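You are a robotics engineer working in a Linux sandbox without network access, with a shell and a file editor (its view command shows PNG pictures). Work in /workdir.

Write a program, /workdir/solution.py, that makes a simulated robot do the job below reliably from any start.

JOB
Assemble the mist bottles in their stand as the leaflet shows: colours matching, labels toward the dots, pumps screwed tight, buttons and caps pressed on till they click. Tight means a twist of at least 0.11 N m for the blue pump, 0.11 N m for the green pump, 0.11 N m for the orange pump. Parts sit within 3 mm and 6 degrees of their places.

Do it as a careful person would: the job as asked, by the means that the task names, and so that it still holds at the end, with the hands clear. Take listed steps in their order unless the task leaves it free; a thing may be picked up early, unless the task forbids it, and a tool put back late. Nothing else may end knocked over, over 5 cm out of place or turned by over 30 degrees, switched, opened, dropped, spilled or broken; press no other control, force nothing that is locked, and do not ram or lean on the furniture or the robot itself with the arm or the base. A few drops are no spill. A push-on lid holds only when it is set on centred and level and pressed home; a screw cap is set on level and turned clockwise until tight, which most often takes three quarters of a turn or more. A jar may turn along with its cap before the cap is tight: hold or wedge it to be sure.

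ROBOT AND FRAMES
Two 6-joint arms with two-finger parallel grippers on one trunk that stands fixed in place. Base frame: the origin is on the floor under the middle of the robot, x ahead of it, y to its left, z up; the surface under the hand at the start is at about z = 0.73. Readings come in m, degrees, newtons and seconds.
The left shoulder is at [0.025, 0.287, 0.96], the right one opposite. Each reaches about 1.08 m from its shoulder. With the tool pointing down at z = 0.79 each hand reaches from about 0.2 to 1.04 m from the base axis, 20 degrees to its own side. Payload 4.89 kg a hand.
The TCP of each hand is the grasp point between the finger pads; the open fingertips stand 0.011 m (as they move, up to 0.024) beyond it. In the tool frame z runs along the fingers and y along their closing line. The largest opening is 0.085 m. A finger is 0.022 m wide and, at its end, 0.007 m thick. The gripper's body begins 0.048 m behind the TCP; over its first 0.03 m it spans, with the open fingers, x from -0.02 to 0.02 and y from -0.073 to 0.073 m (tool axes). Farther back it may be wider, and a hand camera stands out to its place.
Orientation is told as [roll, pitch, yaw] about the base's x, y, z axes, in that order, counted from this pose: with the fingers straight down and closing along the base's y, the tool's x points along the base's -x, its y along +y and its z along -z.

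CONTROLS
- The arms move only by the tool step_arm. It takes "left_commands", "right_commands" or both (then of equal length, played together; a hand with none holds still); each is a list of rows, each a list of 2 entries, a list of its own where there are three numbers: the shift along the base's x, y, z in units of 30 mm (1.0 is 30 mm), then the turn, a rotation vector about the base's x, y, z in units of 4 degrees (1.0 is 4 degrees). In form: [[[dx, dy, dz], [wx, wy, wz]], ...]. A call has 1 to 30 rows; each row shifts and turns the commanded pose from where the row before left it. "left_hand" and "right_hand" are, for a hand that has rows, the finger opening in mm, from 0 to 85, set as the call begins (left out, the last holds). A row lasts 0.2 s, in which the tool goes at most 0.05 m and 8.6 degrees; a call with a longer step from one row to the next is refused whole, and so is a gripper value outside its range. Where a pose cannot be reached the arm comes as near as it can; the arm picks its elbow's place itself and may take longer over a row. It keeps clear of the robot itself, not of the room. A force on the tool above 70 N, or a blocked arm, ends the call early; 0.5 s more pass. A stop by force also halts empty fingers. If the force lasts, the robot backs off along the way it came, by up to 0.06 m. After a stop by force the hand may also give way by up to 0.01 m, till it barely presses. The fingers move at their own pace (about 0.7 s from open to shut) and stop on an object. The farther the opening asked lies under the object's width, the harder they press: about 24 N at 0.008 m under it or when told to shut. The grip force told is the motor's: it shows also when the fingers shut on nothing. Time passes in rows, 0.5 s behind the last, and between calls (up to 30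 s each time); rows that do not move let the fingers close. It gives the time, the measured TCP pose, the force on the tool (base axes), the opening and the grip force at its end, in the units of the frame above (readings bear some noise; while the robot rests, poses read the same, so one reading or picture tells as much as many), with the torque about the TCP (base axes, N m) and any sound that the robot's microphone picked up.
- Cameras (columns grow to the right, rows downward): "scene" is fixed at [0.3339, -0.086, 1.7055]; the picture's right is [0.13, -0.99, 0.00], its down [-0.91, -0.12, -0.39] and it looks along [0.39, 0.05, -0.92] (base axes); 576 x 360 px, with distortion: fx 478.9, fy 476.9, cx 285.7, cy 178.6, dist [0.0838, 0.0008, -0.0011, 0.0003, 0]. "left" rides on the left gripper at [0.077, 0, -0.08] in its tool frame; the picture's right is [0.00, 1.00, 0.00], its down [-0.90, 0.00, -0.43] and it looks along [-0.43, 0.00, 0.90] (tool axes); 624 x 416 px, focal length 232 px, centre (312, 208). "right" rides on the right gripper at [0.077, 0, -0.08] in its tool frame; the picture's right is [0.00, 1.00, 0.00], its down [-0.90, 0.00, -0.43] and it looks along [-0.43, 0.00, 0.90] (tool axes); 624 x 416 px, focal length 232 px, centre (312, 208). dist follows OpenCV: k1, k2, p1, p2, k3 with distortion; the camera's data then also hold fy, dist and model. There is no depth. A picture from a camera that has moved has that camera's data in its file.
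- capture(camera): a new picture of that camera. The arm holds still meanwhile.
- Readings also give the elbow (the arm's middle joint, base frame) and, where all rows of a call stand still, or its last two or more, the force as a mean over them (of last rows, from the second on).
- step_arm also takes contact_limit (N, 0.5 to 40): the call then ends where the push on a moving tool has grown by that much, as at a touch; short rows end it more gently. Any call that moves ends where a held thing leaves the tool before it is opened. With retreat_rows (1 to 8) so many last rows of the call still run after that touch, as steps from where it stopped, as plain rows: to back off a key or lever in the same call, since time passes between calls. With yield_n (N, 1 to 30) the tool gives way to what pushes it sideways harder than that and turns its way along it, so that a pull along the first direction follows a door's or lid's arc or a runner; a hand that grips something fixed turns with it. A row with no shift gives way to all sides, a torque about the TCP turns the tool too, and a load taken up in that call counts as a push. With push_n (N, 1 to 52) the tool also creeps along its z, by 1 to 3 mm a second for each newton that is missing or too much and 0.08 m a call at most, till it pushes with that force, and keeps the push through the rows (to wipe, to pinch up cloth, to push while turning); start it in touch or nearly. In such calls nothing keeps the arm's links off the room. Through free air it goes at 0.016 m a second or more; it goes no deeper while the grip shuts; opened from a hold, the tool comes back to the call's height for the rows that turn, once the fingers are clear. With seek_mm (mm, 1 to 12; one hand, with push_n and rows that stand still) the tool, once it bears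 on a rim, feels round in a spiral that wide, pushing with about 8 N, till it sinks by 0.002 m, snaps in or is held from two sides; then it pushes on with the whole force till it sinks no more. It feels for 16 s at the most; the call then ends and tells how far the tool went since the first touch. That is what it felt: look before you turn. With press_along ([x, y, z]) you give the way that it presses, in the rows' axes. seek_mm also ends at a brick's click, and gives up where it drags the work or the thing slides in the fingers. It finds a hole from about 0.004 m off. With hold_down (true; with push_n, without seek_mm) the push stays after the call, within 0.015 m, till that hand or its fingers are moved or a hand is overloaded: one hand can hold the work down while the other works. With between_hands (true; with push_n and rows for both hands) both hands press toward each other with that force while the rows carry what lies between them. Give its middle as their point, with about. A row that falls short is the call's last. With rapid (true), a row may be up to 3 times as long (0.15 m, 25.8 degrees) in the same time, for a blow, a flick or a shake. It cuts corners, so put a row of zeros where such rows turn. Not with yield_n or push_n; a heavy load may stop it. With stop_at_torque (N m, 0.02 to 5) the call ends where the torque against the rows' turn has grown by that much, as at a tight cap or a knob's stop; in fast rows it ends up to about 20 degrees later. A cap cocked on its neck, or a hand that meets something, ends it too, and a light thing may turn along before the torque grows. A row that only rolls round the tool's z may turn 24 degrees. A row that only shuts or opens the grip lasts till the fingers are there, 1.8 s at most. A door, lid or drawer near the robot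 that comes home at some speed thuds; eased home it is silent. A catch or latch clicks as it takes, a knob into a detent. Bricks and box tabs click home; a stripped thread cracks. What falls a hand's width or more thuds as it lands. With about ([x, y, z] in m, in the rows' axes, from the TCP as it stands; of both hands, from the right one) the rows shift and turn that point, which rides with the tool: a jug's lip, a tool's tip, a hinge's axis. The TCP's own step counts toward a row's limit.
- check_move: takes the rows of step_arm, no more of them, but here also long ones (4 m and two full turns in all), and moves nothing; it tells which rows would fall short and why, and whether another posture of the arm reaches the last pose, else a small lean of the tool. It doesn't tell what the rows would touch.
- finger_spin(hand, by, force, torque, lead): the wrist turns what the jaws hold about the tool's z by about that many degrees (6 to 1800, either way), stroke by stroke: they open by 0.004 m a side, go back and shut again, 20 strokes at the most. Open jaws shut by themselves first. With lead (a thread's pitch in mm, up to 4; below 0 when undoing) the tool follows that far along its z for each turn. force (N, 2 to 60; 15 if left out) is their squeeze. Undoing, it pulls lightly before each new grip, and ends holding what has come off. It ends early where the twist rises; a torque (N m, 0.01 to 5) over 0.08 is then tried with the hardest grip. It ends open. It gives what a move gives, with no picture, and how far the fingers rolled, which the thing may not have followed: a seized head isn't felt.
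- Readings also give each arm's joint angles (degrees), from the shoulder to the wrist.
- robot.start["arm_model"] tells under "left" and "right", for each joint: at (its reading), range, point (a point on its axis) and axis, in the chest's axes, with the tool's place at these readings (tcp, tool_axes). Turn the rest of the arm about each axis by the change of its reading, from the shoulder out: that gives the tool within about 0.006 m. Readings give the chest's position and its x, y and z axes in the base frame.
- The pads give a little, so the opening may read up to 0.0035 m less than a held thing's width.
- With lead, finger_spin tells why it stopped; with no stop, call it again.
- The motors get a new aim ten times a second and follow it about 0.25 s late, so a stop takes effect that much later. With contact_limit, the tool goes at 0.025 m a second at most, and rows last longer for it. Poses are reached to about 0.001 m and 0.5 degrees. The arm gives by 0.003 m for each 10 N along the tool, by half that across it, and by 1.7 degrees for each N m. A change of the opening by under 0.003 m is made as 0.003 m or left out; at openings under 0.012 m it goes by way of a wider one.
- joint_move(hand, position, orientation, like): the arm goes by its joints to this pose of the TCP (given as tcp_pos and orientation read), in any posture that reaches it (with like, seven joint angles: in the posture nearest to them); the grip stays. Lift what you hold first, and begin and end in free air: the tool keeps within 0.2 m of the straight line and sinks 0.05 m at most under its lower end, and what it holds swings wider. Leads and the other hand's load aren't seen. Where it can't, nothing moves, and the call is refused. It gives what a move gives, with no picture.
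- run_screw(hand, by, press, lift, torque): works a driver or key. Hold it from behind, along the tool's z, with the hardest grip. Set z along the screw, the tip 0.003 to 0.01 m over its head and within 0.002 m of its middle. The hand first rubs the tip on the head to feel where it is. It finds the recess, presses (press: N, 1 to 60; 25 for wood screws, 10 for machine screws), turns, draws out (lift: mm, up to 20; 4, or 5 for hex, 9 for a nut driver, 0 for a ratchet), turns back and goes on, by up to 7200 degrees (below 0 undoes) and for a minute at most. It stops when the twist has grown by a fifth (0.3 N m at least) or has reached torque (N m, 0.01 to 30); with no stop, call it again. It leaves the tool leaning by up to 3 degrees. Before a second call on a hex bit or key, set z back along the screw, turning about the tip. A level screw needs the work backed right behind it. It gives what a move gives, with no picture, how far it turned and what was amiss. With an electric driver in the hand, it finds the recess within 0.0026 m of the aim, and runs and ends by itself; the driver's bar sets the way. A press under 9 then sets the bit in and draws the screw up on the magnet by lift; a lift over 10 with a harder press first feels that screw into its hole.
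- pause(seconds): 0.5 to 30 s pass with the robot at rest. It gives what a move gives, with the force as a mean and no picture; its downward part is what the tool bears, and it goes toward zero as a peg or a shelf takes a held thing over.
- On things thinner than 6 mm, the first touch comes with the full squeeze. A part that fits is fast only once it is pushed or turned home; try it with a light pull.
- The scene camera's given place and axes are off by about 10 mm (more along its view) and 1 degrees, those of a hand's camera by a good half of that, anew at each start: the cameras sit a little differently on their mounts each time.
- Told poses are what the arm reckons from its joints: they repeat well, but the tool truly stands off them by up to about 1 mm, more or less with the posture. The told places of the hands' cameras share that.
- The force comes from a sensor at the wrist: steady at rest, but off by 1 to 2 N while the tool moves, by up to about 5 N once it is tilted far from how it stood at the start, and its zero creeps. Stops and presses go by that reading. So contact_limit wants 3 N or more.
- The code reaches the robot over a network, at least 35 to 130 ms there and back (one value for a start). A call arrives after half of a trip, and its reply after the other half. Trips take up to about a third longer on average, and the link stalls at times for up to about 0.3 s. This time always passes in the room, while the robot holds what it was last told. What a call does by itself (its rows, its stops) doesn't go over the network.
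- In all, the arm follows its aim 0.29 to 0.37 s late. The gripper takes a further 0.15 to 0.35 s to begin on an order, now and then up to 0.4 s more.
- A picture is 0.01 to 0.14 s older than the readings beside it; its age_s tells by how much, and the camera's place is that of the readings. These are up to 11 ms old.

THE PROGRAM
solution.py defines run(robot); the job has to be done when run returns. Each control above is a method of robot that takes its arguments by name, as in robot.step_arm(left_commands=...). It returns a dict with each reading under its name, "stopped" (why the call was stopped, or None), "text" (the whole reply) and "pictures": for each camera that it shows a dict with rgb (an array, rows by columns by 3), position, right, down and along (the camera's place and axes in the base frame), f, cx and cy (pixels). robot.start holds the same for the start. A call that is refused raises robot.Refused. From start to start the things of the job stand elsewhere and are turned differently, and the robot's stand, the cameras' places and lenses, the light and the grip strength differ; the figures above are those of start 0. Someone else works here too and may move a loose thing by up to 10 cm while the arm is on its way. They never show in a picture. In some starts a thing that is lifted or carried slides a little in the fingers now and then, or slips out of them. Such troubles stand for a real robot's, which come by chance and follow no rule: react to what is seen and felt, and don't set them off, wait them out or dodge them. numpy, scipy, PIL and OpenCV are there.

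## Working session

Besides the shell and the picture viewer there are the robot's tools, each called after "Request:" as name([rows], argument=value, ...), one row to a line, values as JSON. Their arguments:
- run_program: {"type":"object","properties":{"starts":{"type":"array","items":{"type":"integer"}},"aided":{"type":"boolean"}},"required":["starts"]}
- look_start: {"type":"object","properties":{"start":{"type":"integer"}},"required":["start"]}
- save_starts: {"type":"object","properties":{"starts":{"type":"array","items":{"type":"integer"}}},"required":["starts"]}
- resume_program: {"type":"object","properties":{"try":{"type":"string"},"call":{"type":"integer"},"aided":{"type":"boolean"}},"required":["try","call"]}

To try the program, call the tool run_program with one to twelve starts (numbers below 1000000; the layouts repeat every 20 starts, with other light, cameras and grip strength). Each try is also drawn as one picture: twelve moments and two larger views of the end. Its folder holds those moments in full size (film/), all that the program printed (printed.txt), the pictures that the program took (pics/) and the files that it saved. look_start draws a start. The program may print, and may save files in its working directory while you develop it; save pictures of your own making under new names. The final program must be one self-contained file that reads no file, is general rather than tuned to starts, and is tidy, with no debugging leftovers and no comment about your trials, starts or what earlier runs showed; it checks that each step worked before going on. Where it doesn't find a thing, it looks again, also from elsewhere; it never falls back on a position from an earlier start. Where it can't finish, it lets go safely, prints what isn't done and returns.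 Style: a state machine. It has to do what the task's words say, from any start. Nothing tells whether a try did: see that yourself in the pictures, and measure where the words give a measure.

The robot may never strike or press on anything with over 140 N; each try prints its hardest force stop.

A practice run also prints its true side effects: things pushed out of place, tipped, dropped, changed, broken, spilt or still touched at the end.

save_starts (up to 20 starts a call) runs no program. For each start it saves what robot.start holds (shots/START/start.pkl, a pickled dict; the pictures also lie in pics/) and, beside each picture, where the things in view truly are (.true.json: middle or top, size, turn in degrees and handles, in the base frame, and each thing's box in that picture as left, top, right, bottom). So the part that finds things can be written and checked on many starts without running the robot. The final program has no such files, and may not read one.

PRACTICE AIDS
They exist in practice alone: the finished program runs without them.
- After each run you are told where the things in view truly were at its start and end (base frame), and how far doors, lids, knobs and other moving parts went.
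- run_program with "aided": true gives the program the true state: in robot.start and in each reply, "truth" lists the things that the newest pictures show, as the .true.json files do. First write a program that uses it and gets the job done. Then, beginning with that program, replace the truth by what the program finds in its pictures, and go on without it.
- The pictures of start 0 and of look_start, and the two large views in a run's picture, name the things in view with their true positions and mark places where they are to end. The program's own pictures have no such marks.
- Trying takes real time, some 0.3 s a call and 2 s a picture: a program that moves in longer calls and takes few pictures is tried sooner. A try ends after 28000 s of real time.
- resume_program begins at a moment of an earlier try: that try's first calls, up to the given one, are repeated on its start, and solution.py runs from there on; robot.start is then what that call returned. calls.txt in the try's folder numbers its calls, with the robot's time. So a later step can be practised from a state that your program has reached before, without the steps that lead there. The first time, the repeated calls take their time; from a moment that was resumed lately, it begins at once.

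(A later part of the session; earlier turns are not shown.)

```bash
cd /workdir/dev; cat src/80_job.py
```

```text
# ----------------------------------------------------------------------------------------- the job

State = enum.Enum("State", "FIND_BOARD CALIBRATE SURVEY CHOOSE LOOK PLAN PICK SET_DOWN FIT SCREW "
                           "INSPECT RECOVER FINISH")

LOOKOUTS = ((480, 250, 1060), (600, 200, 1080), (380, 330, 1080))
PARKING = (400, 450, 1030)
# Yaw, pitch and roll of the tool, and how far to the side of the picture the stand is.
CALIBRATION_VIEWS = ((0, -25, 0, 0.45), (0, 25, 0, -0.45), (75, 0, -20, 0.3), (-80, -25, 0, -0.5),
                     (-100, 20, 20, 0.5), (-160, -15, 0, 0))
STAND_BORNE_OUT = 0.65
BRACING_FORCE = 32.0
MAX_SETBACKS, MAX_JOLTS = 60, 4


def sameness(ways, target, views):
    """How much each direction from a target repeats those of some views."""
    return sum(2 * np.exp((ways @ unit(view.eye - target) - 1) / 0.35) for view in views)


class Job:
    """The state machine. Each state is a method that does its step and names the next state."""

    def __init__(self, robot):
        self.robot = robot
        self.world = World()
        self.arms = [Arm(robot, "left"), Arm(robot, "right")]
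        self.arm = self.arms[0]       # the one at work
        self.views = []               # the pictures since a part was last moved
        self.close_views = []         # those of them that were taken for the part at hand
        self.part = None
        self.aside = False            # whether it is only to be moved out of the way
        self.plan_made = None
        self.origin = None            # its pose when it was taken
        self.lookouts = list(LOOKOUTS)
        self.setbacks = 0
        self.stumbles = 0             # setbacks since the part was taken

    # ---- moving

    def other(self, arm):
        return self.arms[arm is self.arms[0]]

    def planner(self, arm=None, failures=0):
        arm = arm or self.arm
        return Planner(self.world, arm, self.other(arm), failures)

    def go(self, goal, opening=None, arm=None, settle=0):
        """Travel to a pose; the jaws narrow before the way and widen after it."""
        arm = arm or self.arm
        narrow = opening if opening is not None and opening < arm.opening - 3 else None
        doubt = 20 * (arm.jolts + (not self.world.slots))
        for margin in (ROUTE_MARGIN + doubt, ROUTE_MARGIN, 3.0):
            stops = self.planner(arm).route(goal, narrow or arm.opening, margin)
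            if stops:
                break
        else:
            raise Setback(f"the {arm.name} arm finds no free way")
        arm.move(*stops, opening=narrow, settle=settle)
        if opening is not None and opening > arm.opening + 1:
            arm.set_jaws(opening)

    def park(self, arm):
        goal = tool_pose(np.multiply(PARKING, (1, arm.side, 1)))
        if length(place(arm.aim) - place(goal)) > 20:
            self.go(goal, arm=arm)

    def use(self, arm):
        self.park(self.other(arm))
        self.arm = arm

    def arm_near(self, point):
        return self.arm if abs(point[1]) < 60 else self.arms[int(point[1] < 0)]

    def let_go(self, pose):
        """Open the jaws and back off along the fingers; the part stays in the given pose."""
        arm, part = self.arm, self.part
        arm.set_jaws(self.plan_made.width + PLAY)
        arm.load, arm.clicked = None, False
        part.held, part.pose, part.last_place = False, pose, place(pose)
        self.views, self.close_views = [], []
        arm.way_out = arm.aim @ shift(0, 0, -APPROACH)
        arm.back_off()

    # ---- seeing

    def snap(self, arm=None):
        """Take a picture; it also tells just where the tool stands."""
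        arm = arm or self.arm
        picture = self.robot.capture(camera=arm.name)["pictures"][arm.name]
        screens = np.concatenate([self.planner(arm).other_arm(), arm.aim @ arm.load_boxes()])
        view = View(arm, picture, screens)
        arm.bias += 0.2 * (place(arm.measured()) - place(view.tool))
        arm.aim = view.tool
        self.views = self.views[-24:] + [view]
        return view

    def look_at(self, points, distances, cost, without=(), opening=40.0):
        """A picture of the points, if need be from farther off; None if there is no viewpoint."""
        opening = None if self.arm.load else min(self.arm.opening, opening)
        planner, width = self.planner(), opening or self.arm.opening
        for more in (0, 90):
            tools = planner.viewpoints(points, np.add(distances, more), cost, width, without)
            for tool in tools[:12]:
                if planner.route(tool, width):
                    self.go(tool, opening, settle=2)
                    return self.snap()
            self.park(self.arm)
        return None

    def review(self):
        """Forget loose parts whose places are seen empty, and look for the unknown ones."""
        world = self.world
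        for part in world.parts:
            if part.pose is not None and not part.mounted:
                if Finder(world, part, self.views[-1:]).is_gone(part.pose):
                    part.pose = None
        for kinds, colour in itertools.product(([BOTTLE], [PUMP, CAP, BUTTON]), COLOURS):
            finds = {part: Finder(world, part, self.views).search() for part in world.missing()
                     if part.kind in kinds and part.colour == colour}
            taken = []
            for part in sorted(finds, key=lambda part: -finds[part][0]):
                pose = finds[part][1]
                if pose is not None and any(length(place(pose) - other) < 60 for other in taken):
                    pose = Finder(world, part, self.views).search()[1]
                if pose is not None:
                    part.pose, part.last_place = pose, place(pose)
                    taken.append(place(pose))

    def locate_stand(self):
        """Measure the stand from the front; if it has been moved, look for it."""
        world, earlier = self.world, []
        target, front = place(world.stand), world.stand[:3, :3] @ unit(Z - 1.2 * X)
        riders = [part for part in world.parts if part.mounted]
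        points = carry(world.stand, ring(60, 0, 6) * (0.5, 1, 0))

        def cost(ways):
            return 4 * (1 - ways @ front) + sameness(ways, target, earlier)

        for distances in ((200, 240), (330, 380), (330, 380), (260, 330), (380, 450)):
            view = self.look_at(points, distances, cost, riders)
            if view is None:
                continue
            earlier.append(view)
            found = seek_stand(view, world.stand, world.part_boxes())[0]
            boxes = found @ inv(world.stand) @ world.part_boxes(set(world.parts) - set(riders))
            found = fit_stand([view], shift(0, 0, target[2] - found[2, 3]) @ found, boxes)[0]
            found, backing = check_stand(view, found, boxes)
            dev_note("located", place(found) - target, heading(found), backing)
            if backing > STAND_BORNE_OUT - 0.04 * len(earlier):
                world.set_stand(found)
                return
        raise Setback("the stand is not to be found")

    def follow_stand(self, view):
        """Tell whether a picture shows the stand in its place; if not, find that place anew."""
        stand, backing = check_stand(view, self.world.stand, self.world.part_boxes())
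        dev_note("stand", place(stand - self.world.stand), backing)
        if backing > STAND_BORNE_OUT:
            self.world.set_stand(stand)
        else:
            self.locate_stand()
        return backing > STAND_BORNE_OUT

    def is_gripping(self):
        return abs(self.arm.jaw_gap() - self.plan_made.width + 1) < 3.8

    def check_grip(self):
        if not self.is_gripping():
            raise Setback(f"the {self.part.name} is not in the hand")

    def follow_load(self, view):
        """Notice whether the part has slid in the fingers."""
        self.check_grip()
        hold = Finder(self.world, self.part, [view.unscreened()]).slid_hold(self.arm.hold)
        if hold is not None:
            print(f"The {self.part.name} has slid in the fingers.")
            dev_note("slid", place(hold - self.arm.hold), angle_between(hold, self.arm.hold))
            self.arm.hold = hold

    def hover(self, target, rise):
        """Bring the part to wait above a target, which is asked for anew after each picture."""
        arm, stand_seen = self.arm, not self.plan_made.direct
        for _ in range(6):
            self.go(shift(0, 0, rise) @ target() @ inv(arm.hold), settle=2)
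            view = self.snap()
            self.follow_load(view)
            if not stand_seen:
                self.follow_stand(view)
                stand_seen = True
            above = shift(0, 0, rise) @ target() @ inv(arm.hold)
            if length(place(above) - place(arm.aim)) < 4 and angle_between(above, arm.aim) < 3:
                return above
        raise Setback(f"the {self.part.name} does not come to rest over its place")

    # ---- the states

    def find_board(self):
        if not self.lookouts:
            print("The board and the stand were not found.")
            return State.FINISH
        lookout, self.views = self.lookouts.pop(0), []
        for arm in self.arms:
            arm.move(shift(0, 0, max(0, 1000 - arm.aim[2, 3])) @ arm.aim,
                     tool_pose(np.multiply(lookout, (1, arm.side, 1))), settle=2)
            self.snap(arm)
        self.world.board = find_board(self.views)
        if self.world.board is None:
            return State.FIND_BOARD
        for view in self.views:
            view.arm.board_colour = board_colour(view, self.world.board)
        fits = [find_stand(view, self.world.board[2, 3] + STAND_HEIGHT) for view in self.views]
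        stand, backing = max(fits, key=lambda fit: fit[1])
        if backing < 0.35:
            return State.FIND_BOARD
        self.world.stand = stand
        return State.CALIBRATE

    def calibrate(self):
        """Find out from views of the stand how each camera sits on its hand."""
        world = self.world
        for arm in self.arms:
            self.use(arm)
            for yaw, pitch, roll, aside in CALIBRATION_VIEWS:
                attitude = tool_pose(ORIGIN, yaw * arm.side, pitch, roll * arm.side)
                sight = unit(np.array([aside * arm.side, -0.3, 1]))
                spots = carry(attitude @ CAMERA, np.arange(180, 380, 15)[:, None] * sight)
                tools = frame(place(world.stand) - spots) @ attitude
                tools = tools[arm.reaches(tools)]
                tools = tools[self.planner().is_free(tools, arm.opening, 20.0)]
                if len(tools) and self.planner().route(tools[0], arm.opening):
                    self.go(tools[0], settle=2)
                    self.snap()
            views = [view for view in self.views if view.arm is arm]
            stand, agreeing = calibrate(arm, views, world.stand)
            dev_note("calibrated", len(views), agreeing, place(stand), heading(stand), place(arm.mount))
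            if agreeing < 5:
                arm.mount = np.eye(4)
                return State.FIND_BOARD
            if arm is self.arms[0]:
                world.stand = stand
            elif length(place(world.stand) - place(stand)) < 6:
                arm.offset = arm.offset + place(world.stand) - place(stand)
        world.slots = read_dots(self.views, world.stand)
        world.board[2, 3] = world.stand[2, 3] - STAND_HEIGHT
        world.board = fit_board(self.views, world.board, world.fixtures())[0]
        self.review()
        return State.SURVEY

    def survey(self):
        """Look wherever a missing part may lie unseen, the likeliest places first."""
        world = self.world
        grid = place(shift(*np.mgrid[-330:211:20, -470:471:20], 0))
        cells = carry(world.board, grid)
        cells[..., 2] = world.height(cells.reshape(-1, 3)).reshape(grid.shape[:2]) + 7
        odds = np.exp(-length((np.abs(grid[..., :2]) - BOARD_HALF).clip(0)) / 150)
        odds[hidden(cells + 60 * Z, cells, world.fixtures()[len(RACK):])] = 0

        def nearness(part):
            if part.last_place is None:
                return 1.0
            return 0.05 + np.exp(-(length((cells - part.last_place)[..., :2]) / 130) ** 2)

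        def cost(ways):
            return 2 * (1 - ways[:, 2]) + sameness(ways, target, earlier)

        for _ in range(12):
            if not world.missing():
                break
            chance = odds * sum(map(nearness, world.missing()))
            for view in self.views:
                chance *= 1 - 0.8 * view.sees(cells, world.things()) * ramp(
                    length(cells - view.eye), 480, 330)
            best = np.unravel_index((chance * gaussian_filter(chance, 3)).argmax(), chance.shape)
            target = cells[best]
            odds[length(cells - target) < 30] *= 0.3
            self.use(self.arm_near(target))
            earlier = [view for view in self.views if view.sees(target[None], world.things())[0]]
            if not self.look_at(target + ring(6, 0, 4), (270, 330), cost, opening=FULL_OPENING):
                odds[length(cells - target) < 60] = 0
            self.review()
        for part in world.missing():
            print(f"The {part.name} was not found.")
            part.attempts += MAX_ATTEMPTS // 3 + 1
            if part.last_place is not None and part in world.due(part.kind):
                part.pose = world.seat(part)      # to be looked for there, too
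        return State.CHOOSE

    def choose(self):
        """Take up the next part in the leaflet's order."""
        world = self.world
        self.close_views, self.aside = [], False
        for kind in KINDS:
            due = world.due(kind)
            if any(part.pose is None for part in due):
                return State.SURVEY
            if due:
                self.part = min(due, key=lambda part: (
                    part.attempts, length(place(part.pose) - place(world.stand) + 150 * X)))
                return State.SCREW if self.part.mounted else State.LOOK
            if any(part.kind is kind and part.done and not part.inspected for part in world.parts):
                return State.INSPECT
        return State.FINISH

    def look(self):
        """Measure the part from close by, and see where its label or its hole is."""
        world, part = self.world, self.part
        if not self.close_views:
            self.use(self.arm_near(place(part.pose)))
        unseen = Finder(world, part, self.close_views).orient(part.pose)[2]

        def cost(ways):
            return (((np.degrees(np.arcsin(ways[:, 2])) - 48) / 25) ** 2
                    + sameness(ways, place(part.pose), self.close_views)
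                    - 2 * ramp(ways @ unseen.T, 0.2, 0.6).sum(1))

        distances = (170, 210) if part.kind is BOTTLE else (120, 150, 190)
        view = self.look_at(carry(part.pose, part.kind.points[::4]), distances, cost, [part])
        if view is None or Finder(world, part, [view]).is_gone(part.pose):
            return self.lose_sight([part])
        self.close_views.append(view)
        finder = Finder(world, part, self.close_views)
        pose, backing = finder.fit(place(part.pose), SLIDE_AND_RISE)
        pose, sure, _ = finder.orient(pose)
        if len(self.close_views) > 1:
            pose, backing = refine(pose, SLIDE_AND_RISE, finder.measure, (2,))
        dev_note("look", place(pose), slant(pose), backing, sure)
        if backing > BORNE_OUT:
            part.pose, part.last_place = pose, place(pose)
        if len(self.close_views) < (2 if backing > WELL_BORNE_OUT and sure > 0.8 else 4):
            return State.LOOK
        if backing > BORNE_OUT:
            return State.PLAN
        return self.lose_sight([other for other in world.parts
                                if other.colour == part.colour and not other.mounted])

    def lose_sight(self, parts):
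        print(f"The {self.part.name} is not where it was seen.")
        self.part.attempts += 1
        for part in parts:
            part.pose = None
        self.views = self.views[-1:]
        self.review()
        return State.CHOOSE

    def plan(self):
        """Choose a grasp; where there is none, try the other arm, and then make room."""
        world, part = self.world, self.part
        part.attempts += 1
        for arm in (self.arm, self.other(self.arm)):
            if arm is not self.arm:
                self.use(arm)
            self.plan_made = self.planner(arm, part.attempts - 1).plan(part, self.aside)
            if self.plan_made:
                return State.PICK
        print(f"There is no room to take the {part.name}.")
        near = [other for other in world.parts if other is not part and not other.mounted
                and other.pose is not None and other.kind is not PUMP
                and length(place(other.pose) - place(part.pose)) < 90]
        if part.attempts > 3 and near and not self.aside:
            self.part = min(near, key=lambda other: length(place(other.pose) - place(part.pose))
                            + 20 * other.attempts)
            self.close_views, self.aside = [], True
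            return State.LOOK
        return State.CHOOSE

    def pick(self):
        arm, part, plan = self.arm, self.part, self.plan_made
        self.go(part.pose @ inv(plan.hold) @ shift(0, 0, -APPROACH), plan.opening, settle=2)
        pose, backing = Finder(self.world, part, [self.snap()]).follow(part.pose)
        dev_note("before", place(pose) - place(part.pose), angle_between(pose, part.pose), backing)
        if backing is not None and (backing < BORNE_OUT or length(place(pose - part.pose)) > 4):
            print(f"The {part.name} has moved.")
            self.close_views = []
            return State.LOOK
        part.pose, goal = pose, pose @ inv(plan.hold)
        arm.way_out = goal @ shift(0, 0, -APPROACH)
        arm.move(goal @ shift(0, 0, -APPROACH + 12))
        left = arm.feel(goal)
        if left > 2.5:
            raise Setback(f"the fingers met something on their way to the {part.name}")
        if left:
            arm.move(arm.aim @ shift(0, 0, -0.7))
        arm.set_jaws(plan.width - SQUEEZE)
        self.check_grip()
        view = self.snap()
        arm.load, arm.hold, arm.clicked = part, plan.hold.copy(), False
        self.origin, self.stumbles = pose, 0
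        arm.hold[[0, 2], 3] = place(inv(view.tool) @ pose)[[0, 2]]
        part.held, part.laid, part.pose, self.views = True, False, None, []
        arm.way_out = arm.aim @ shift(0, 0, -plan.draw)
        arm.back_off()
        self.check_grip()
        return State.FIT if plan.direct else State.SET_DOWN

    def set_down(self):
        """Stand or lay the part on a free spot; failing that, put it back where it was."""
        arm, part, rise = self.arm, self.part, 2 * HOVER
        self.plan_made = self.plan_made._replace(direct=False)
        self.follow_load(self.snap())
        target = self.planner().resting_place(part, arm.hold, self.plan_made.width)
        if target is None:
            target, rise = self.origin, self.plan_made.draw
        arm.way_out = above = self.hover(lambda: target, rise)
        arm.move(above)
        left = arm.feel(shift(0, 0, -rise - 3) @ above, step=2.5)
        dev_note("set down", left)
        if left > 9 and self.stumbles < 2:
            raise Setback(f"the {part.name} met something on its way down")
        part.laid = target is not self.origin
        self.let_go(arm.aim @ arm.hold)
        return State.CHOOSE if self.aside or part.attempts >= MAX_ATTEMPTS else State.LOOK

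    def fit(self):
        """Lower the part onto its seat, and press a button or a cap till it clicks."""
        world, arm, part, kind = self.world, self.arm, self.part, self.part.kind
        end = self.planner().seat_tool(part, arm.hold, self.plan_made.width)
        if end is None:
            print(f"The {part.name} cannot be seated as it is held.")
            return State.SET_DOWN
        spin = inv(world.seat(part)) @ end[0] @ arm.hold
        rise = kind.entry + HOVER
        arm.way_out = above = self.hover(lambda: world.seat(part) @ spin, rise)
        arm.move(above, settle=1)
        dev_aim(self)
        goal = shift(0, 0, -rise - 2) @ above
        left = arm.feel(shift(0, 0, 22) @ goal) if rise > 40 else 0
        left = left + 22 if left else arm.feel(goal, step=2.0)
        dev_note("lowered", left, arm.read("contact_force"), arm.clicked)
        if left > 5.5 and not arm.clicked:
            arm.push(8.0, seek_mm=4)
            dev_note("sought", arm.reply["stopped"])
            left = arm.feel(frame((*place(arm.aim)[:2], goal[2, 3]), goal[:3, :3]), step=2.0)
            dev_note("lowered", left, arm.read("contact_force"), arm.clicked)
        if left > 5.5 and not arm.clicked:
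            raise Setback(f"the {part.name} does not go in")
        for force in CLICK_FORCES if kind.bore else ():
            if not arm.clicked:
                arm.push(force)
        if not arm.clicked:
            self.check_grip()
            if kind.bore:
                raise Setback(f"the {part.name} does not click")
        return self.leave_seated()

    def leave_seated(self):
        """Let go of the part on its seat; the fingers stay round a pump if they can turn it."""
        world, arm, part = self.world, self.arm, self.part
        part.mounted, part.done = True, part.kind is not PUMP
        slid = length(place(arm.hold - self.plan_made.hold))
        if part.kind is PUMP and slant(arm.aim) > 178 and slid < 4:
            arm.load, part.held, part.pose = None, False, world.seat(part)
            return State.SCREW
        self.let_go(world.seat(part))
        return State.CHOOSE

    def screw(self):
        """One hand holds the stand down while the other turns the pump until it is tight."""
        world, part, width = self.world, self.part, 2 * PUMP.radius
        part.attempts += 1
        if self.arm.way_out is None:
            self.reach_for_pump()
        arm, helper = self.arm, self.other(self.arm)
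        self.brace(helper)
        if not (arm.tighten(1080) or arm.tighten(360)):
            raise Setback(f"the {part.name} does not get tight")
        part.done = True
        part.pose = world.seat(part)
        arm.set_jaws(width + PLAY)
        arm.way_out = arm.aim @ shift(0, 0, -APPROACH)
        arm.back_off()
        helper.back_off()
        self.views = []
        return State.CHOOSE

    def reach_for_pump(self):
        """Put the open fingers round a pump that sits loose on its bottle."""
        world, part, width = self.world, self.part, 2 * PUMP.radius
        self.use(self.arm_near(place(part.pose)))
        arm = self.arm
        self.locate_stand()
        pose, backing = Finder(world, part, self.views[-1:]).follow(part.pose, rise=6.0)
        if backing is not None and backing < BORNE_OUT:
            part.mounted = False
            raise Setback(f"the {part.name} is not on its bottle")
        grasp = tool_pose(Z * (fingertip(width) - PUMP.grip[1] + pose[2, 3] - part.pose[2, 3]))
        goal = world.seat(part) @ grasp
        self.go(goal @ shift(0, 0, -APPROACH), width + PLAY, settle=1)
        arm.way_out = arm.aim
        if arm.feel(goal) > 2.5:
            raise Setback(f"the fingers met something on their way to the {part.name}")

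    def brace(self, helper):
        planner = self.planner(helper)
        for tool in planner.bracing_tools()[:10]:
            above = shift(0, 0, 12) @ tool
            outside = shift(0, 0, 25) @ tool @ shift(0, 0, -APPROACH)
            if planner.route(outside, BRACING_OPENING):
                self.go(outside, BRACING_OPENING, helper)
                helper.way_out = outside
                helper.move(above)
                left = helper.feel(shift(0, 0, -6) @ tool, step=2.5)
                dev_note("braced", left)
                if not 0 < left < 11:
                    raise Setback("the fingers do not meet the stand's top")
                helper.push(BRACING_FORCE, hold_down=True)
                return
        raise Setback("there is no room to hold the stand")

    def inspect(self):
        """See from the front that the topmost parts sit right; take up again any that doesn't."""
        world, earlier = self.world, []
        self.use(self.arm)
        mounted = [part for part in world.parts if part.mounted]
        doubtful = {part: None for part in mounted if part.done and not part.inspected}
        while doubtful and len(earlier) < 3:
            points = np.array([place(part.pose) for part in mounted])
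            front = world.stand[:3, :3] @ unit(np.array([-0.85, 0, 0.5]))
            view = self.look_at(points, (220, 270), lambda ways: 12 * (1 - ways @ front)
                                + 2 * sameness(ways, points.mean(0), earlier), mounted)
            if view is None:
                raise Setback("the stand cannot be seen from the front")
            earlier.append(view)
            if not self.follow_stand(view):
                view = self.views[-1]
            for part in list(doubtful):
                part.inspected, doubtful[part] = Finder(world, part, [view]).inspect()
                if part.inspected:
                    del doubtful[part]
        for part, pose in doubtful.items():
            print(f"The {part.name} does not sit right.")
            part.attempts += 3
            part.done, part.mounted = False, part.kind is PUMP and pose is not None
            part.pose, part.last_place = pose, place(part.pose)
        return State.CHOOSE

    def recover(self):
        """Get the hands clear after a setback, and go on from what is then the case."""
        arm, part, dropped = self.arm, self.part, False
        if part:
            part.attempts += 1
        arm.step(arm.aim[None])
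        if arm.load and arm.clicked:
            return self.leave_seated()
        if arm.load and not self.is_gripping():
            print(f"The {part.name} has slipped out of the fingers.")
            seat, here = self.world.seat(part), place(arm.aim @ arm.hold)
            part.pose = seat if length((here - place(seat))[:2]) < 30 else None
            arm.load, part.held, part.last_place = None, False, here
            self.views, self.close_views, dropped = [], [], True
        if arm.way_out is not None and not arm.load:
            arm.set_jaws(max(self.plan_made.opening, arm.jaw_gap()))
        for either in (arm, self.other(arm)):
            either.back_off()
        if dropped and part.pose is not None:
            return State.LOOK
        if not arm.load:
            return State.CHOOSE if self.world.slots else State.FIND_BOARD
        patient = self.stumbles < 3 and part.attempts < MAX_ATTEMPTS
        return State.FIT if self.plan_made.direct and patient else State.SET_DOWN

    def after_setback(self, state):
        """After too many setbacks all parts are given up, so that a held one is put down."""
        self.setbacks += 1
        self.stumbles += 1
        if sum(arm.jolts for arm in self.arms) >= MAX_JOLTS:
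            self.setbacks = max(self.setbacks + 2, MAX_SETBACKS)
        if self.setbacks >= MAX_SETBACKS:
            for part in self.world.parts:
                part.attempts, part.inspected = MAX_ATTEMPTS, True
        if state is State.FINISH:
            return None
        return State.RECOVER if self.setbacks < MAX_SETBACKS + 5 else State.FINISH

    def finish(self):
        undone = [part.name for part in self.world.parts if not part.done]
        print("Not done: " + ", ".join(undone) if undone else "All three bottles are assembled.")
        if self.arm.load:
            self.arm.feel(shift(0, 0, TABLE_Z - self.arm.aim[2, 3]) @ self.arm.aim)
            self.let_go(self.arm.aim @ self.arm.hold)
        if self.world.slots:
            for arm in (self.arm, self.other(self.arm)):
                self.park(arm)
```

```bash
cd /workdir/dev; cat src/90_run.py src/99_dev.py src/99_drop.py; cat build.py; cat off.py; cat t59.py; cat t56.py; cat t45.py
```

```text
def run(robot):
    job, state = Job(robot), State.FIND_BOARD
    while state:
        try:
            state = getattr(job, state.name.lower())()
        except Exception as setback:
            print(f"{state.name}: {setback}")
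            state = job.after_setback(state)


MAX_SETBACKS = 20


def run(robot):
    job, state = dev_start(robot)
    while state:
        dev_state(job, state)
        try:
            state = getattr(job, state.name.lower())()
        except Exception as setback:
            if not isinstance(setback, Setback):
                import traceback; print(traceback.format_exc()[-600:]); job.setbacks += 3
            print(f"[{job.robot.n}] {state.name}: {setback}")
            dev_note("SETBACK", str(setback))
            state = job.after_setback(state)
        if state and (DEV.get('stop') and DEV['stop'](job, state) or job.robot.t > 2000):
            dev_state(job, state)
            break
    print('t=%.0f real=%.0f cpu=%.0f calls=%d' % (job.robot.t, _tm.time() - _T0, _tm.process_time(), job.robot.n))

_step = Arm.step
DROP = {}


def _dropping_step(arm, tools, **options):
    part = arm.load
    if part is not None and part.name in DROP and length(place(tools[-1]) - place(arm.aim)) > 20:
        if DROP[part.name] > 0:
            DROP[part.name] -= 1
        else:
            del DROP[part.name]
            if len(tools) < 5:
                tools = arm.path(arm.aim, tools[-1], 15.0, 8.0)
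            k = DEV['rng'].integers(1, max(2, min(len(tools) - 2, 7)))
            _step(arm, tools[:k], **options)
            w = arm.jaw_gap()
            dev_note('DROPPING', part.name, place(arm.aim))
            _step(arm, tools[k:k + 3], **{arm.name + '_hand': w + 8})
            _step(arm, arm.aim[None], **{arm.name + '_hand': w - 8})
            return 'stopped: the held thing left the tool'
    return _step(arm, tools, **options)


Arm.step = _dropping_step
_ds = dev_start


def dev_start(robot):
    rng = DEV['rng'] = np.random.default_rng(int(abs(sum(robot.start['right_tcp_pos']) * 1e5)))
    DROP[rng.choice(COLOURS) + ' bottle'] = int(rng.random() < 0.75)
    DROP[rng.choice(COLOURS) + ' pump'] = int(rng.random() < 0.6)
    print(DROP)
    DEV['stop'] = lambda job, state: state is State.LOOK and job.part.kind is BUTTON and not job.aside
    return _ds(robot)



MAX_SETBACKS = 20


def run(robot):
    job, state = dev_start(robot)
    while state:
        dev_state(job, state)
        try:
            state = getattr(job, state.name.lower())()
        except Exception as setback:
            if not isinstance(setback, Setback):
                import traceback; print(traceback.format_exc()[-600:]); job.setbacks += 3
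            print(f"[{job.robot.n}] {state.name}: {setback}")
            dev_note("SETBACK", str(setback))
            state = job.after_setback(state)
        if state and (DEV.get('stop') and DEV['stop'](job, state) or job.robot.t > 2000):
            dev_state(job, state)
            break
    print('t=%.0f real=%.0f cpu=%.0f calls=%d' % (job.robot.t, _tm.time() - _T0, _tm.process_time(), job.robot.n))
import sys,glob,re
# build.py final | dev | <experiment file>
mode=sys.argv[1]
src=''.join(open(f).read() for f in sorted(glob.glob('/workdir/dev/src/[1-8]*.py')))
if mode=='final':
    src=''.join(l for l in src.splitlines(True) if not re.match(r'\s*dev_(note|aim)\(',l))
    src=src.rstrip('\n')+'\n\n\n'+open('/workdir/dev/src/90_run.py').read().lstrip('\n')
    assert 'dev_' not in src
    for i,l in enumerate(src.splitlines(),1):
        if len(l)>100: print('long',i,len(l),l.strip()[:70])
else: src+=open('/workdir/dev/tail.py').read()+open(f'/workdir/dev/src/99_{mode}.py').read()
open(sys.argv[2] if len(sys.argv)>2 else '/workdir/solution.py','w').write(src)
print(len(src.splitlines()),'lines')
# offline access to the program and the logs
import sys,glob,pickle,types,numpy as np,cv2
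src=''.join(open(f).read() for f in sorted(glob.glob('/workdir/dev/src/[1-8]*.py')))+open('/workdir/dev/tail.py').read()
open('/tmp/prog_dev.py','w').write(src); sys.path.insert(0,'/tmp'); sys.dont_write_bytecode=True
import prog_dev as P
from prog_dev import *
class Fake:
    Refused=RuntimeError
    def __init__(s,start): s.start=start
def load(run):
    return dev_load(sorted(glob.glob(f'/workdir/runs/{run}*/log.pkl'))[0])
def job_at(log,k):
    calls,snaps=log; job=Job(Fake(calls[0][2])); dev_unpack(job,snaps[k][3],calls); return job
def picture(log,n):
    p=list(log[0][n][2]['pictures'].values())[0]; return cv2.imdecode(p['rgb'],1)
def truth(log,upto=10**9):
    T={}
    for c in log[0][:upto+1]:
        for t in c[2].get('truth') or []:
            T[t['name'].replace('mist ','').replace('spray ','').replace('dust ','')]=t
    return T
def tile(view,point,size=60,scale=4,draw=(),text='',gamma=1):
    u=view.project(np.array([point]))[0]; M=np.array([[-scale,0,scale*u[0]+size*scale/2],[0,-scale,scale*u[1]+size*scale/2]])
    im=view.rgb[...,::-1] if gamma==1 else np.uint8(255*(view.rgb[...,::-1]/255)**gamma)
    im=cv2.warpAffine(np.ascontiguousarray(im),M,(int(size*scale),)*2,flags=cv2.INTER_CUBIC)
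    for pts,col in draw:
        for q in view.project(pts)@M[:,:2].T+M[:,2]: cv2.circle(im,(int(round(q[0])),int(round(q[1]))),1,col,-1)
    cv2.putText(im,text,(3,12),0,.42,(0,255,255),1); return im
def sheet(ims,cols,out='/workdir/dev/m.png'):
    ims=list(ims)
    while len(ims)%cols: ims.append(ims[0]*0)
    cv2.imwrite(out,np.vstack([np.hstack(ims[i:i+cols]) for i in range(0,len(ims),cols)]))
def true_pose(t,kind):
    return frame(1000*np.array(t['centre']))@turn(Z,float(t['yaw']))@turn(X,-float(t['tilt']))@turn(Z,90.)@shift(0,0,{BOTTLE:-7,PUMP:31.5}.get(kind,0))
def view_at(log,job,n):
    calls=log[0]; arm=[a for a in job.arms if a.name in calls[n][2]['pictures']][0]
    p=dict(calls[n][2]['pictures'][arm.name]); p['rgb']=cv2.imdecode(p['rgb'],1)
    for m in range(n,-1,-1):
        if arm.name+'_opening' in calls[m][2]: arm.reply=calls[m][2]; break
    return View(arm,p,NO_BOXES)
def runs(pat): return [r.split('/')[-1] for p in pat for r in sorted(glob.glob(f'/workdir/runs/{p}*'))]
from t58 import *
np.set_printoptions(precision=2,suppress=True,linewidth=200)
for nm in ('dark',):
  for kind in range(4):
    un=np.array([c[nm][np.abs(c[nm][:,0]-c['true'])<2.5,1].max(initial=0) for c in C if c['kind']==kind]); print(nm,kind,len(un),np.percentile(un,[0,3,10,50]))
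  G=[]
  for c in C:
    a=c[nm]; near=np.abs(a[:,0])<2.2; un=a[near,1].max(initial=0); k=np.argmax(np.where(near,0,a[:,1]))
    G.append((a[k,1]-un,un,a[k,0],c['true'],c['cross'],c['key']))
  for g in sorted(G,key=lambda g:-g[0]):
    if g[0]>.04 or abs(g[3])>2.6: print('%.2f un %.2f est %.1f true %.1f cross %.2f'%g[:5],*g[5])
print(np.percentile([c['cross'] for c in C],[0,3,10,50]))
# dataset of first load pictures after a pick
from off import *
import multiprocessing as mp
def one(run):
    log=load(run);calls,snaps=log;out=[]
    for k,s in enumerate(snaps[1:-1],1):
        if s[1] not in('FIT','SET_DOWN') or snaps[k-1][1]!='PICK': continue
        ns=[]
        for n in range(s[2]+1,snaps[k+1][2]+1):
            if 'contact_limit' in calls[n][1] or calls[n][2].get('stopped'): break
            if calls[n][0]=='capture': ns.append(n)
        if not ns: continue
        job=job_at(log,k); p=job.part; arm=job.arm
        if arm.load is None: continue
        g=[n for n in range(s[2],0,-1) if calls[n][0]=='capture'][0]
        t0=dev_truth(calls[g][2]).get(p.name); v0=view_at(log,job,g)
        for n in ns[:1] if s[1]=='FIT' else ns[:2]:
            v=view_at(log,job,n); t=dev_truth(calls[n][2]).get(p.name)
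            if not(t and t0) or v.arm is not arm: continue
            rel=lambda v,t: carry(inv(v.tool),1000*np.array([t['centre']]))[0]
            f=Finder(job.world,p,[v.unscreened()])
            out.append(dict(run=run,n=n,state=s[1],name=p.name,kind=KINDS.index(p.kind),colour=p.colour,hold=arm.hold,slide=rel(v,t)-rel(v0,t0),down0=-Z@v0.tool[:3,:3],
               png=list(calls[n][2]['pictures'].values())[0],offset=arm.offset,mount=arm.mount,board=arm.board_colour,things=f.things,alike=f.alike))
    return out
def finder(r):
    arm=types.SimpleNamespace(offset=r['offset'],mount=r['mount'],board_colour=r['board'],jaw_gap=lambda:20.)
    v=View(arm,dict(r['png'],rgb=cv2.imdecode(r['png']['rgb'],1)),NO_BOXES).unscreened()
    f=Finder.__new__(Finder); f.part=Part(KINDS[r['kind']],r['colour']); f.kind=f.part.kind; f.views=[v]; f.things=r['things']; f.alike=r['alike']
    return f
if __name__=='__main__':
    rows=sum(mp.Pool(2).map(one,runs(sys.argv[1:])),[]); print(len(rows)); pickle.dump(rows,open('/tmp/loads.pkl','wb'))
# calibration with enlarged mount errors
from off import *
import multiprocessing as mp,time
def one(run):
    log=load(run);calls,snaps=log;out=[];rng=np.random.default_rng(1)
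    job=job_at(log,1);w=job.world;S=1000*np.array(truth(log,17)['bottle stand']['centre'])+18*Z
    end=snaps[2][2]
    for arm in job.arms:
        ns=[n for n in range(1,end+1) if calls[n][0]=='capture' and arm.name in calls[n][2]['pictures']]
        if len(ns)<5: continue
        for big in (0,1):
            arm.mount=np.eye(4);E=twisted(np.eye(4),big*rng.normal(size=6)*(5,5,5,.7,.7,.7))
            vs=[view_at(log,job,n) for n in ns]
            for v in vs: v.told=v.told@E
            t0=time.process_time();g=find_stand(vs[0],778.)[0];g=w.stand if g is None else g
            st,n=calibrate(arm,vs,g);out.append('%s %d/%d %s |m|%.0f %.0fs'%(arm.name[0],n,len(vs),(place(st)-S).round(1),length(place(arm.mount)),time.process_time()-t0))
    return run[4:]+' '+' ; '.join(out)
if __name__=='__main__':
    for r in mp.Pool(2).imap(one,runs(sys.argv[1:])): print(r)
```

```bash
cd /workdir/dev; cat t57.py t58.py; cat tail.py; ls /workdir/runs | tail -30; nproc; df -h /workdir /tmp | tail -2; cat ed.py
```

```text
from t56 import *
rows=pickle.load(open('/tmp/loads.pkl','rb'))
S=np.arange(-9,22,3.0)
def curves(r):
    f=finder(r); v=f.views[0]; tool=v.tool; out={}
    d=unit(tool[:3,:3]@r['down0']-Z); x,y,z=tool[:3,:3].T
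    free=np.array([(*(1.5*d),0,0,0),(*(.5*np.cross(d,y)),0,0,0),(*(.5*y),0,0,0),(0,0,0,*y)])
    base=tool@r['hold']
    level=v.tone.max(-1); v.tint('blue'); v.maps['dark']=np.maximum(v.maps[r['colour']],ramp(np.median(level)/level,1.4,2.2))
    for nm,col in (('colour',r['colour']),('none',None),('dark','dark')):
        meas=lambda pose,reach: v.outline_edges([carry(pose,h) for h in f.kind.hulls],f.alike,reach,f.things,col)
        c=[]
        for s in S:
            pose,b=refine(frame(s*d)@base,free,meas,(4,2))
            c.append((place(pose-base)@d,b))
        out[nm]=np.array(c)
    return dict(out,d=d,true=(tool[:3,:3]@r['slide'])@d,cross=length(np.cross(d,unit(place(base)-v.eye))),key=(r['run'],r['n'],r['name'],r['state']),kind=r['kind'])
if __name__=='__main__':
    rng=np.random.default_rng(0)
    sel=[r for r in rows if length(r['slide'])<20 and (length(r['slide'])>2.2 or r['kind']==2 or rng.random()<.5)]
    print(len(sel)); pickle.dump(mp.Pool(2).map(curves,sel),open('/tmp/curves.pkl','wb'))
import pickle,numpy as np,itertools
C=pickle.load(open('/tmp/curves.pkl','rb'))
def est(c,nm,gain,least,slope):
    a=c[nm] if nm in c else np.mean([c[k] for k in nm.split('+')],0)
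    near=np.abs(a[:,0])<2.2; un=a[near,1].max(initial=0)
    k=np.argmax(a[:,1]-slope*np.abs(a[:,0]))
    return a[k,0] if a[k,1]>max(un+gain,least) else 0.
if __name__=='__main__':
  T=np.array([c['true'] for c in C]); res=[]
  for nm in ('colour','none','dark','colour+none','dark+none'):
    res=[]
    for gain,least,slope in itertools.product((.03,.06,.1,.15,.2),(.2,.3,.4),(0,.005)):
        e=np.array([est(c,nm,gain,least,slope) for c in C]); err=np.abs(e-T)
        res.append((int((err>3).sum()),int((err>4.5).sum()),int((err>7).sum()),int(((np.abs(T)<2)&(e!=0)).sum()),nm,gain,least,slope))
    for r in sorted(res,key=lambda r:r[0]+2*r[1]+3*r[2]+.2*r[3])[:4]: print(r)


# ============================== development only ==============================
import pickle as _pk, time as _tm, base64 as _b64
np.set_printoptions(suppress=True, precision=2, linewidth=160)


def heading(pose):
    return np.degrees(np.arctan2(pose[..., 1, 0], pose[..., 0, 0]))


class Recorder:
    def __init__(s, robot):
        s._r, s.start, s.Refused, s.n, s.t = robot, robot.start, robot.Refused, 0, 0
        s.f = open('log.pkl', 'wb'); s.put(('start', {}, dict(robot.start)))
    def put(s, x): _pk.dump(x, s.f); s.f.flush()
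    def __getattr__(s, name):
        def call(**kw):
            s.n += 1
            r = getattr(s._r, name)(**kw)
            s.t = r.get('time', s.t)
            d = dict(r)
            if r.get('pictures'):
                for p in r['pictures'].values(): p['call'] = s.n
                d['pictures'] = {c: dict(p, rgb=cv2.imencode('.png', p['rgb'])[1]) for c, p in r['pictures'].items()}
            s.put((name, kw, d))
            s.last = r
            if r.get('heard') or (r.get('stopped') and 'as much as was asked' not in r['stopped']): dev_note('call', name, r.get('heard'), r.get('stopped'))
            return r
        return call


_vi = View.__init__
def _view_init(self, arm, picture, screens):
    _vi(self, arm, picture, screens); self.call = picture.get('call')
View.__init__ = _view_init


def dev_pack(job):
    def pk(x):
        if isinstance(x, Arm): return ('@arm', job.arms.index(x))
        if isinstance(x, Part): return ('@part', job.world.parts.index(x))
        if isinstance(x, View): return ('@view', x.call, job.arms.index(x.arm), NO_BOXES, x.screens)
        if isinstance(x, Kind): return ('@kind', KINDS.index(x))
        if isinstance(x, Plan): return ('@plan', tuple(x))
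        if isinstance(x, list): return [pk(y) for y in x]
        if isinstance(x, set): return ('@set', [pk(y) for y in x])
        return x
    def d(o, skip): return {k: pk(v) for k, v in vars(o).items() if k not in skip}
    return dict(job=d(job, ('robot', 'world', 'arms')), world=d(job.world, ('parts',)), parts=[d(p, ()) for p in job.world.parts], arms=[d(a, ('robot',)) for a in job.arms])


def dev_unpack(job, snap, log):
    cache = {}
    def up(x):
        if isinstance(x, list): return [up(y) for y in x]
        if isinstance(x, tuple) and x and isinstance(x[0], str) and x[0][:1] == '@':
            if x[0] == '@arm': return job.arms[x[1]]
            if x[0] == '@part': return job.world.parts[x[1]]
            if x[0] == '@kind': return KINDS[x[1]]
            if x[0] == '@plan': return Plan(*x[1]) if len(x[1]) == 5 else Plan(*x[1][:2], x[1][1] + 10, *x[1][2:])
            if x[0] == '@set': return set(up(x[1]))
            if x[1] not in cache:
                arm = job.arms[x[2]]; p = dict(log[x[1]][2]['pictures'][arm.name]); p['rgb'] = cv2.imdecode(p['rgb'], 1)
                cache[x[1]] = View(arm, p, NO_BOXES); cache[x[1]].screens = np.concatenate([x[3], x[4]])
            return cache[x[1]]
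        return x.copy() if isinstance(x, np.ndarray) else x
    for o, d in [*zip(job.arms, snap['arms']), *zip(job.world.parts, snap['parts']), (job.world, snap['world']), (job, snap['job'])]:
        for k, v in d.items(): setattr(o, k, up(v))


def dev_load(path):
    calls, snaps = [], []
    with open(path, 'rb') as f:
        while True:
            try: x = _pk.load(f)
            except (EOFError, _pk.UnpicklingError): break
            (snaps if x[0] == '@state' else calls).append(x)
    return calls, snaps


_T0 = _tm.time()
DEV = {}
_REC = [None]


def dev_note(*a):
    r = _REC[0]
    if r is None:
        if DEV.get('echo'): print('     ', *[round(float(x), 2) if isinstance(x, (float, np.floating)) else x for x in a])
        return
    with open('notes.txt', 'a') as f:
        print('    [%d]' % r.n, *[round(float(x), 2) if isinstance(x, (float, np.floating)) else x for x in a], file=f)


def dev_truth(r):
    return {t['name'].replace('mist ', '').replace('spray ', '').replace('dust ', ''): t for t in r.get('truth') or []}


def dev_aim(job):
    T = dev_truth(job.arm.reply); p = job.part
    if p.name in T and 'bottle stand' in T:
        st = T['bottle stand']; S = frame(1000 * np.array(st['centre'])) @ turn(Z, st['yaw'] + 90.0)
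        base = T.get(p.colour + ' ' + KINDS[KINDS.index(p.kind) - 1].name) if p.kind is not BOTTLE else None
        target = 1000 * np.array(base['centre']) if base else place(S @ shift(POCKET_X, job.world.slots[p.colour], 0))
        c = 1000 * np.array(T[p.name]['centre'])
        dev_note('TRUE aim error', (c - target)[:2], 'z err', c[2] - (job.arm.aim @ job.arm.hold @ shift(0, 0, {BOTTLE: 7, PUMP: -31.5}.get(p.kind, 0)))[2, 3], 'tilt', T[p.name]['tilt'], 'yaw', T[p.name]['yaw'], st['yaw'], 'stand err', (place(job.world.stand) - place(S) - 18 * Z))


def dev_start(robot):
    rec = _REC[0] = Recorder(robot)
    job = Job(rec)
    if DEV.get('resume'):
        snap, pics, state = _pk.loads(_b64.b64decode(DEV['resume']))
        dev_unpack(job, snap, pics)
        for arm in job.arms: arm.reply = robot.start
        return job, State[state]
    return job, State.FIND_BOARD


def dev_state(job, state):
    r = job.robot
    r.put(('@state', state.name, r.n, dev_pack(job)))
    with open('notes.txt', 'a') as f:
        print('[%d] t=%.0f real=%.0f cpu=%.0f %s %s %s' % (r.n, r.t, _tm.time() - _T0, _tm.process_time(), state.name, job.part.name if job.part else '', job.arm.name), file=f)
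017_start22
017_start23
017_start24
017_start25
017_start26
017_start31
018_start13
018_start15
018_start20
018_start23
018_start24
018_start25
018_start26
018_start27
018_start28
018_start29
018_start30
018_start32
019_start10
019_start11
019_start3
019_start33
019_start34
019_start35
019_start36
019_start37
019_start38
019_start39
019_start42
019_start44
2
/dev/vda        252G  6.4G   75G   8% /
/dev/vda        252G  6.4G   75G   8% /
def sub(p,pairs):
    p='/workdir/dev/'+p; s=open(p).read()
    for a,b in pairs:
        assert s.count(a)==1,(p,a,s.count(a))
        s=s.replace(a,b)
    open(p,'w').write(s)
def between(p,a,b):
    s=open('/workdir/dev/'+p).read(); i=s.index(a); return s[i:s.index(b,i)] if b else s[i:]
```

```bash
cd /workdir/dev; grep -h "SETBACK" /workdir/runs/01[3-9]*/notes.txt | sed 's/.*SETBACK //; s/blue\|green\|orange//; s/left\|right//' | sort | uniq -c | sort -rn; grep -h screwed /workdir/runs/01[5-9]*/notes.txt | awk '{print $3}' | sort -n | awk '{a[NR]=$1} END{for(i=1;i<=8;i++)printf a[i]" "; printf "... "; for(i=NR-5;i<=NR;i++)printf a[i]" "; print NR}'; cat /workdir/runs/019_start39/notes.txt | head -30
```

```text
     45 the  arm was stopped: stopped: the held thing left the tool
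     33 the  arm did not arrive
     26 the  arm finds no free way
     21 the  button does not click
     18 there is no viewpoint
     15 the  bottle does not go in
      5 the  pump does not go in
      5 the  arm was stopped: stopped in row 3 (right hand): the force on the tool passed its limit at 78 N (the readings are from after the stop); the commanded pose is now the measured one
      3 the  arm was stopped: stopped in row 3 (right hand): the force on the tool passed its limit at 77 N (the readings are from after the stop); the commanded pose is now the measured one
      2 the  button is not in the hand
      2 the  bottle met something on its way down
      2 the  arm was stopped: stopped in row 3 (right hand): the force on the tool passed its limit at 93 N (the readings are from after the stop); the commanded pose is now the measured one
      2 the  arm was stopped: stopped in row 3 (right hand): the force on the tool passed its limit at 92 N (the readings are from after the stop); the commanded pose is now the measured one
      2 the  arm was stopped: stopped in row 3 (right hand): the force on the tool passed its limit at 103 N (the readings are from after the stop); the commanded pose is now the measured one
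      2 the  arm was stopped: stopped in row 12 (right hand): the held thing left the tool; the commanded pose is now the measured one
      2 the  arm was stopped: stopped in row 1 (right hand): the held thing left the tool; the commanded pose is now the measured one
      1 the  pump does not get tight
      1 the  cap is not in the hand
      1 the  cap does not go in
      1 the  button does not go in
      1 the  arm was stopped: stopped in row 8 (right hand): the held thing left the tool; the commanded pose is now the measured one
      1 the  arm was stopped: stopped in row 7 (right hand): the held thing left the tool; the commanded pose is now the measured one
      1 the  arm was stopped: stopped in row 7 (left hand): the held thing left the tool; the commanded pose is now the measured one
      1 the  arm was stopped: stopped in row 5 (left hand): the force on the tool passed its limit at 92 N (the readings are from after the stop); the commanded pose is now the measured one
      1 the  arm was stopped: stopped in row 4 (right hand): the force on the tool passed its limit at 76 N (the readings are from after the stop); the commanded pose is now the measured one
      1 the  arm was stopped: stopped in row 3 (right hand): the force on the tool passed its limit at 98 N (the readings are from after the stop); the commanded pose is now the measured one
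      1 the  arm was stopped: stopped in row 3 (right hand): the force on the tool passed its limit at 91 N (the readings are from after the stop); the commanded pose is now the measured one
      1 the  arm was stopped: stopped in row 3 (right hand): the force on the tool passed its limit at 86 N (the readings are from after the stop); the commanded pose is now the measured one
      1 the  arm was stopped: stopped in row 3 (right hand): the force on the tool passed its limit at 82 N (the readings are from after the stop); the commanded pose is now the measured one
      1 the  arm was stopped: stopped in row 3 (right hand): the force on the tool passed its limit at 80 N (the readings are from after the stop); the commanded pose is now the measured one
      1 the  arm was stopped: stopped in row 3 (right hand): the force on the tool passed its limit at 79 N (the readings are from after the stop); the commanded pose is now the measured one
      1 the  arm was stopped: stopped in row 3 (right hand): the force on the tool passed its limit at 102 N (the readings are from after the stop); the commanded pose is now the measured one
      1 the  arm was stopped: stopped in row 23 (right hand): the held thing left the tool; the commanded pose is now the measured one
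      1 the  arm was stopped: stopped in row 2 (right hand): the held thing left the tool; the commanded pose is now the measured one
      1 the  arm was stopped: stopped in row 2 (left hand): the held thing left the tool; the commanded pose is now the measured one
      1 the  arm was stopped: stopped in row 16 (left hand): the held thing left the tool; the commanded pose is now the measured one
      1 the  arm was stopped: stopped in row 16 (left hand): the force on the tool passed its limit at 80 N (the readings are from after the stop); the commanded pose is now the measured one
      1 the  arm was stopped: stopped in row 15 (right hand): the force on the tool passed its limit at 70 N (the readings are from after the stop); the commanded pose is now the measured one
      1 the  arm was stopped: stopped in row 13 (left hand): the held thing left the tool; the commanded pose is now the measured one
0.0 7.0 353.0 360.0 434.0 701.0 702.0 702.0 ... 745.0 749.0 783.0 812.0 871.0 1020.0 136
[0] t=0 real=0 cpu=0 FIND_BOARD  left
[4] t=5 real=7 cpu=2 CALIBRATE  left
    [17] calibrated 7 2 [619.86  98.49 773.56] -0.62 [ 4.25  0.53 26.52]
[17] t=34 real=39 cpu=9 FIND_BOARD  left
[21] t=50 real=53 cpu=13 CALIBRATE  left
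    [34] calibrated 7 2 [618.75  98.94 773.32] -1.01 [ 3.16 -2.22 25.66]
[34] t=80 real=110 cpu=23 FIND_BOARD  left
[38] t=99 real=136 cpu=26 CALIBRATE  left
    [51] calibrated 7 2 [620.05  98.4  774.33] -0.56 [ 5.25  0.34 25.8 ]
[51] t=129 real=192 cpu=35 FIND_BOARD  left
[51] t=129 real=192 cpu=35 FINISH  left
```

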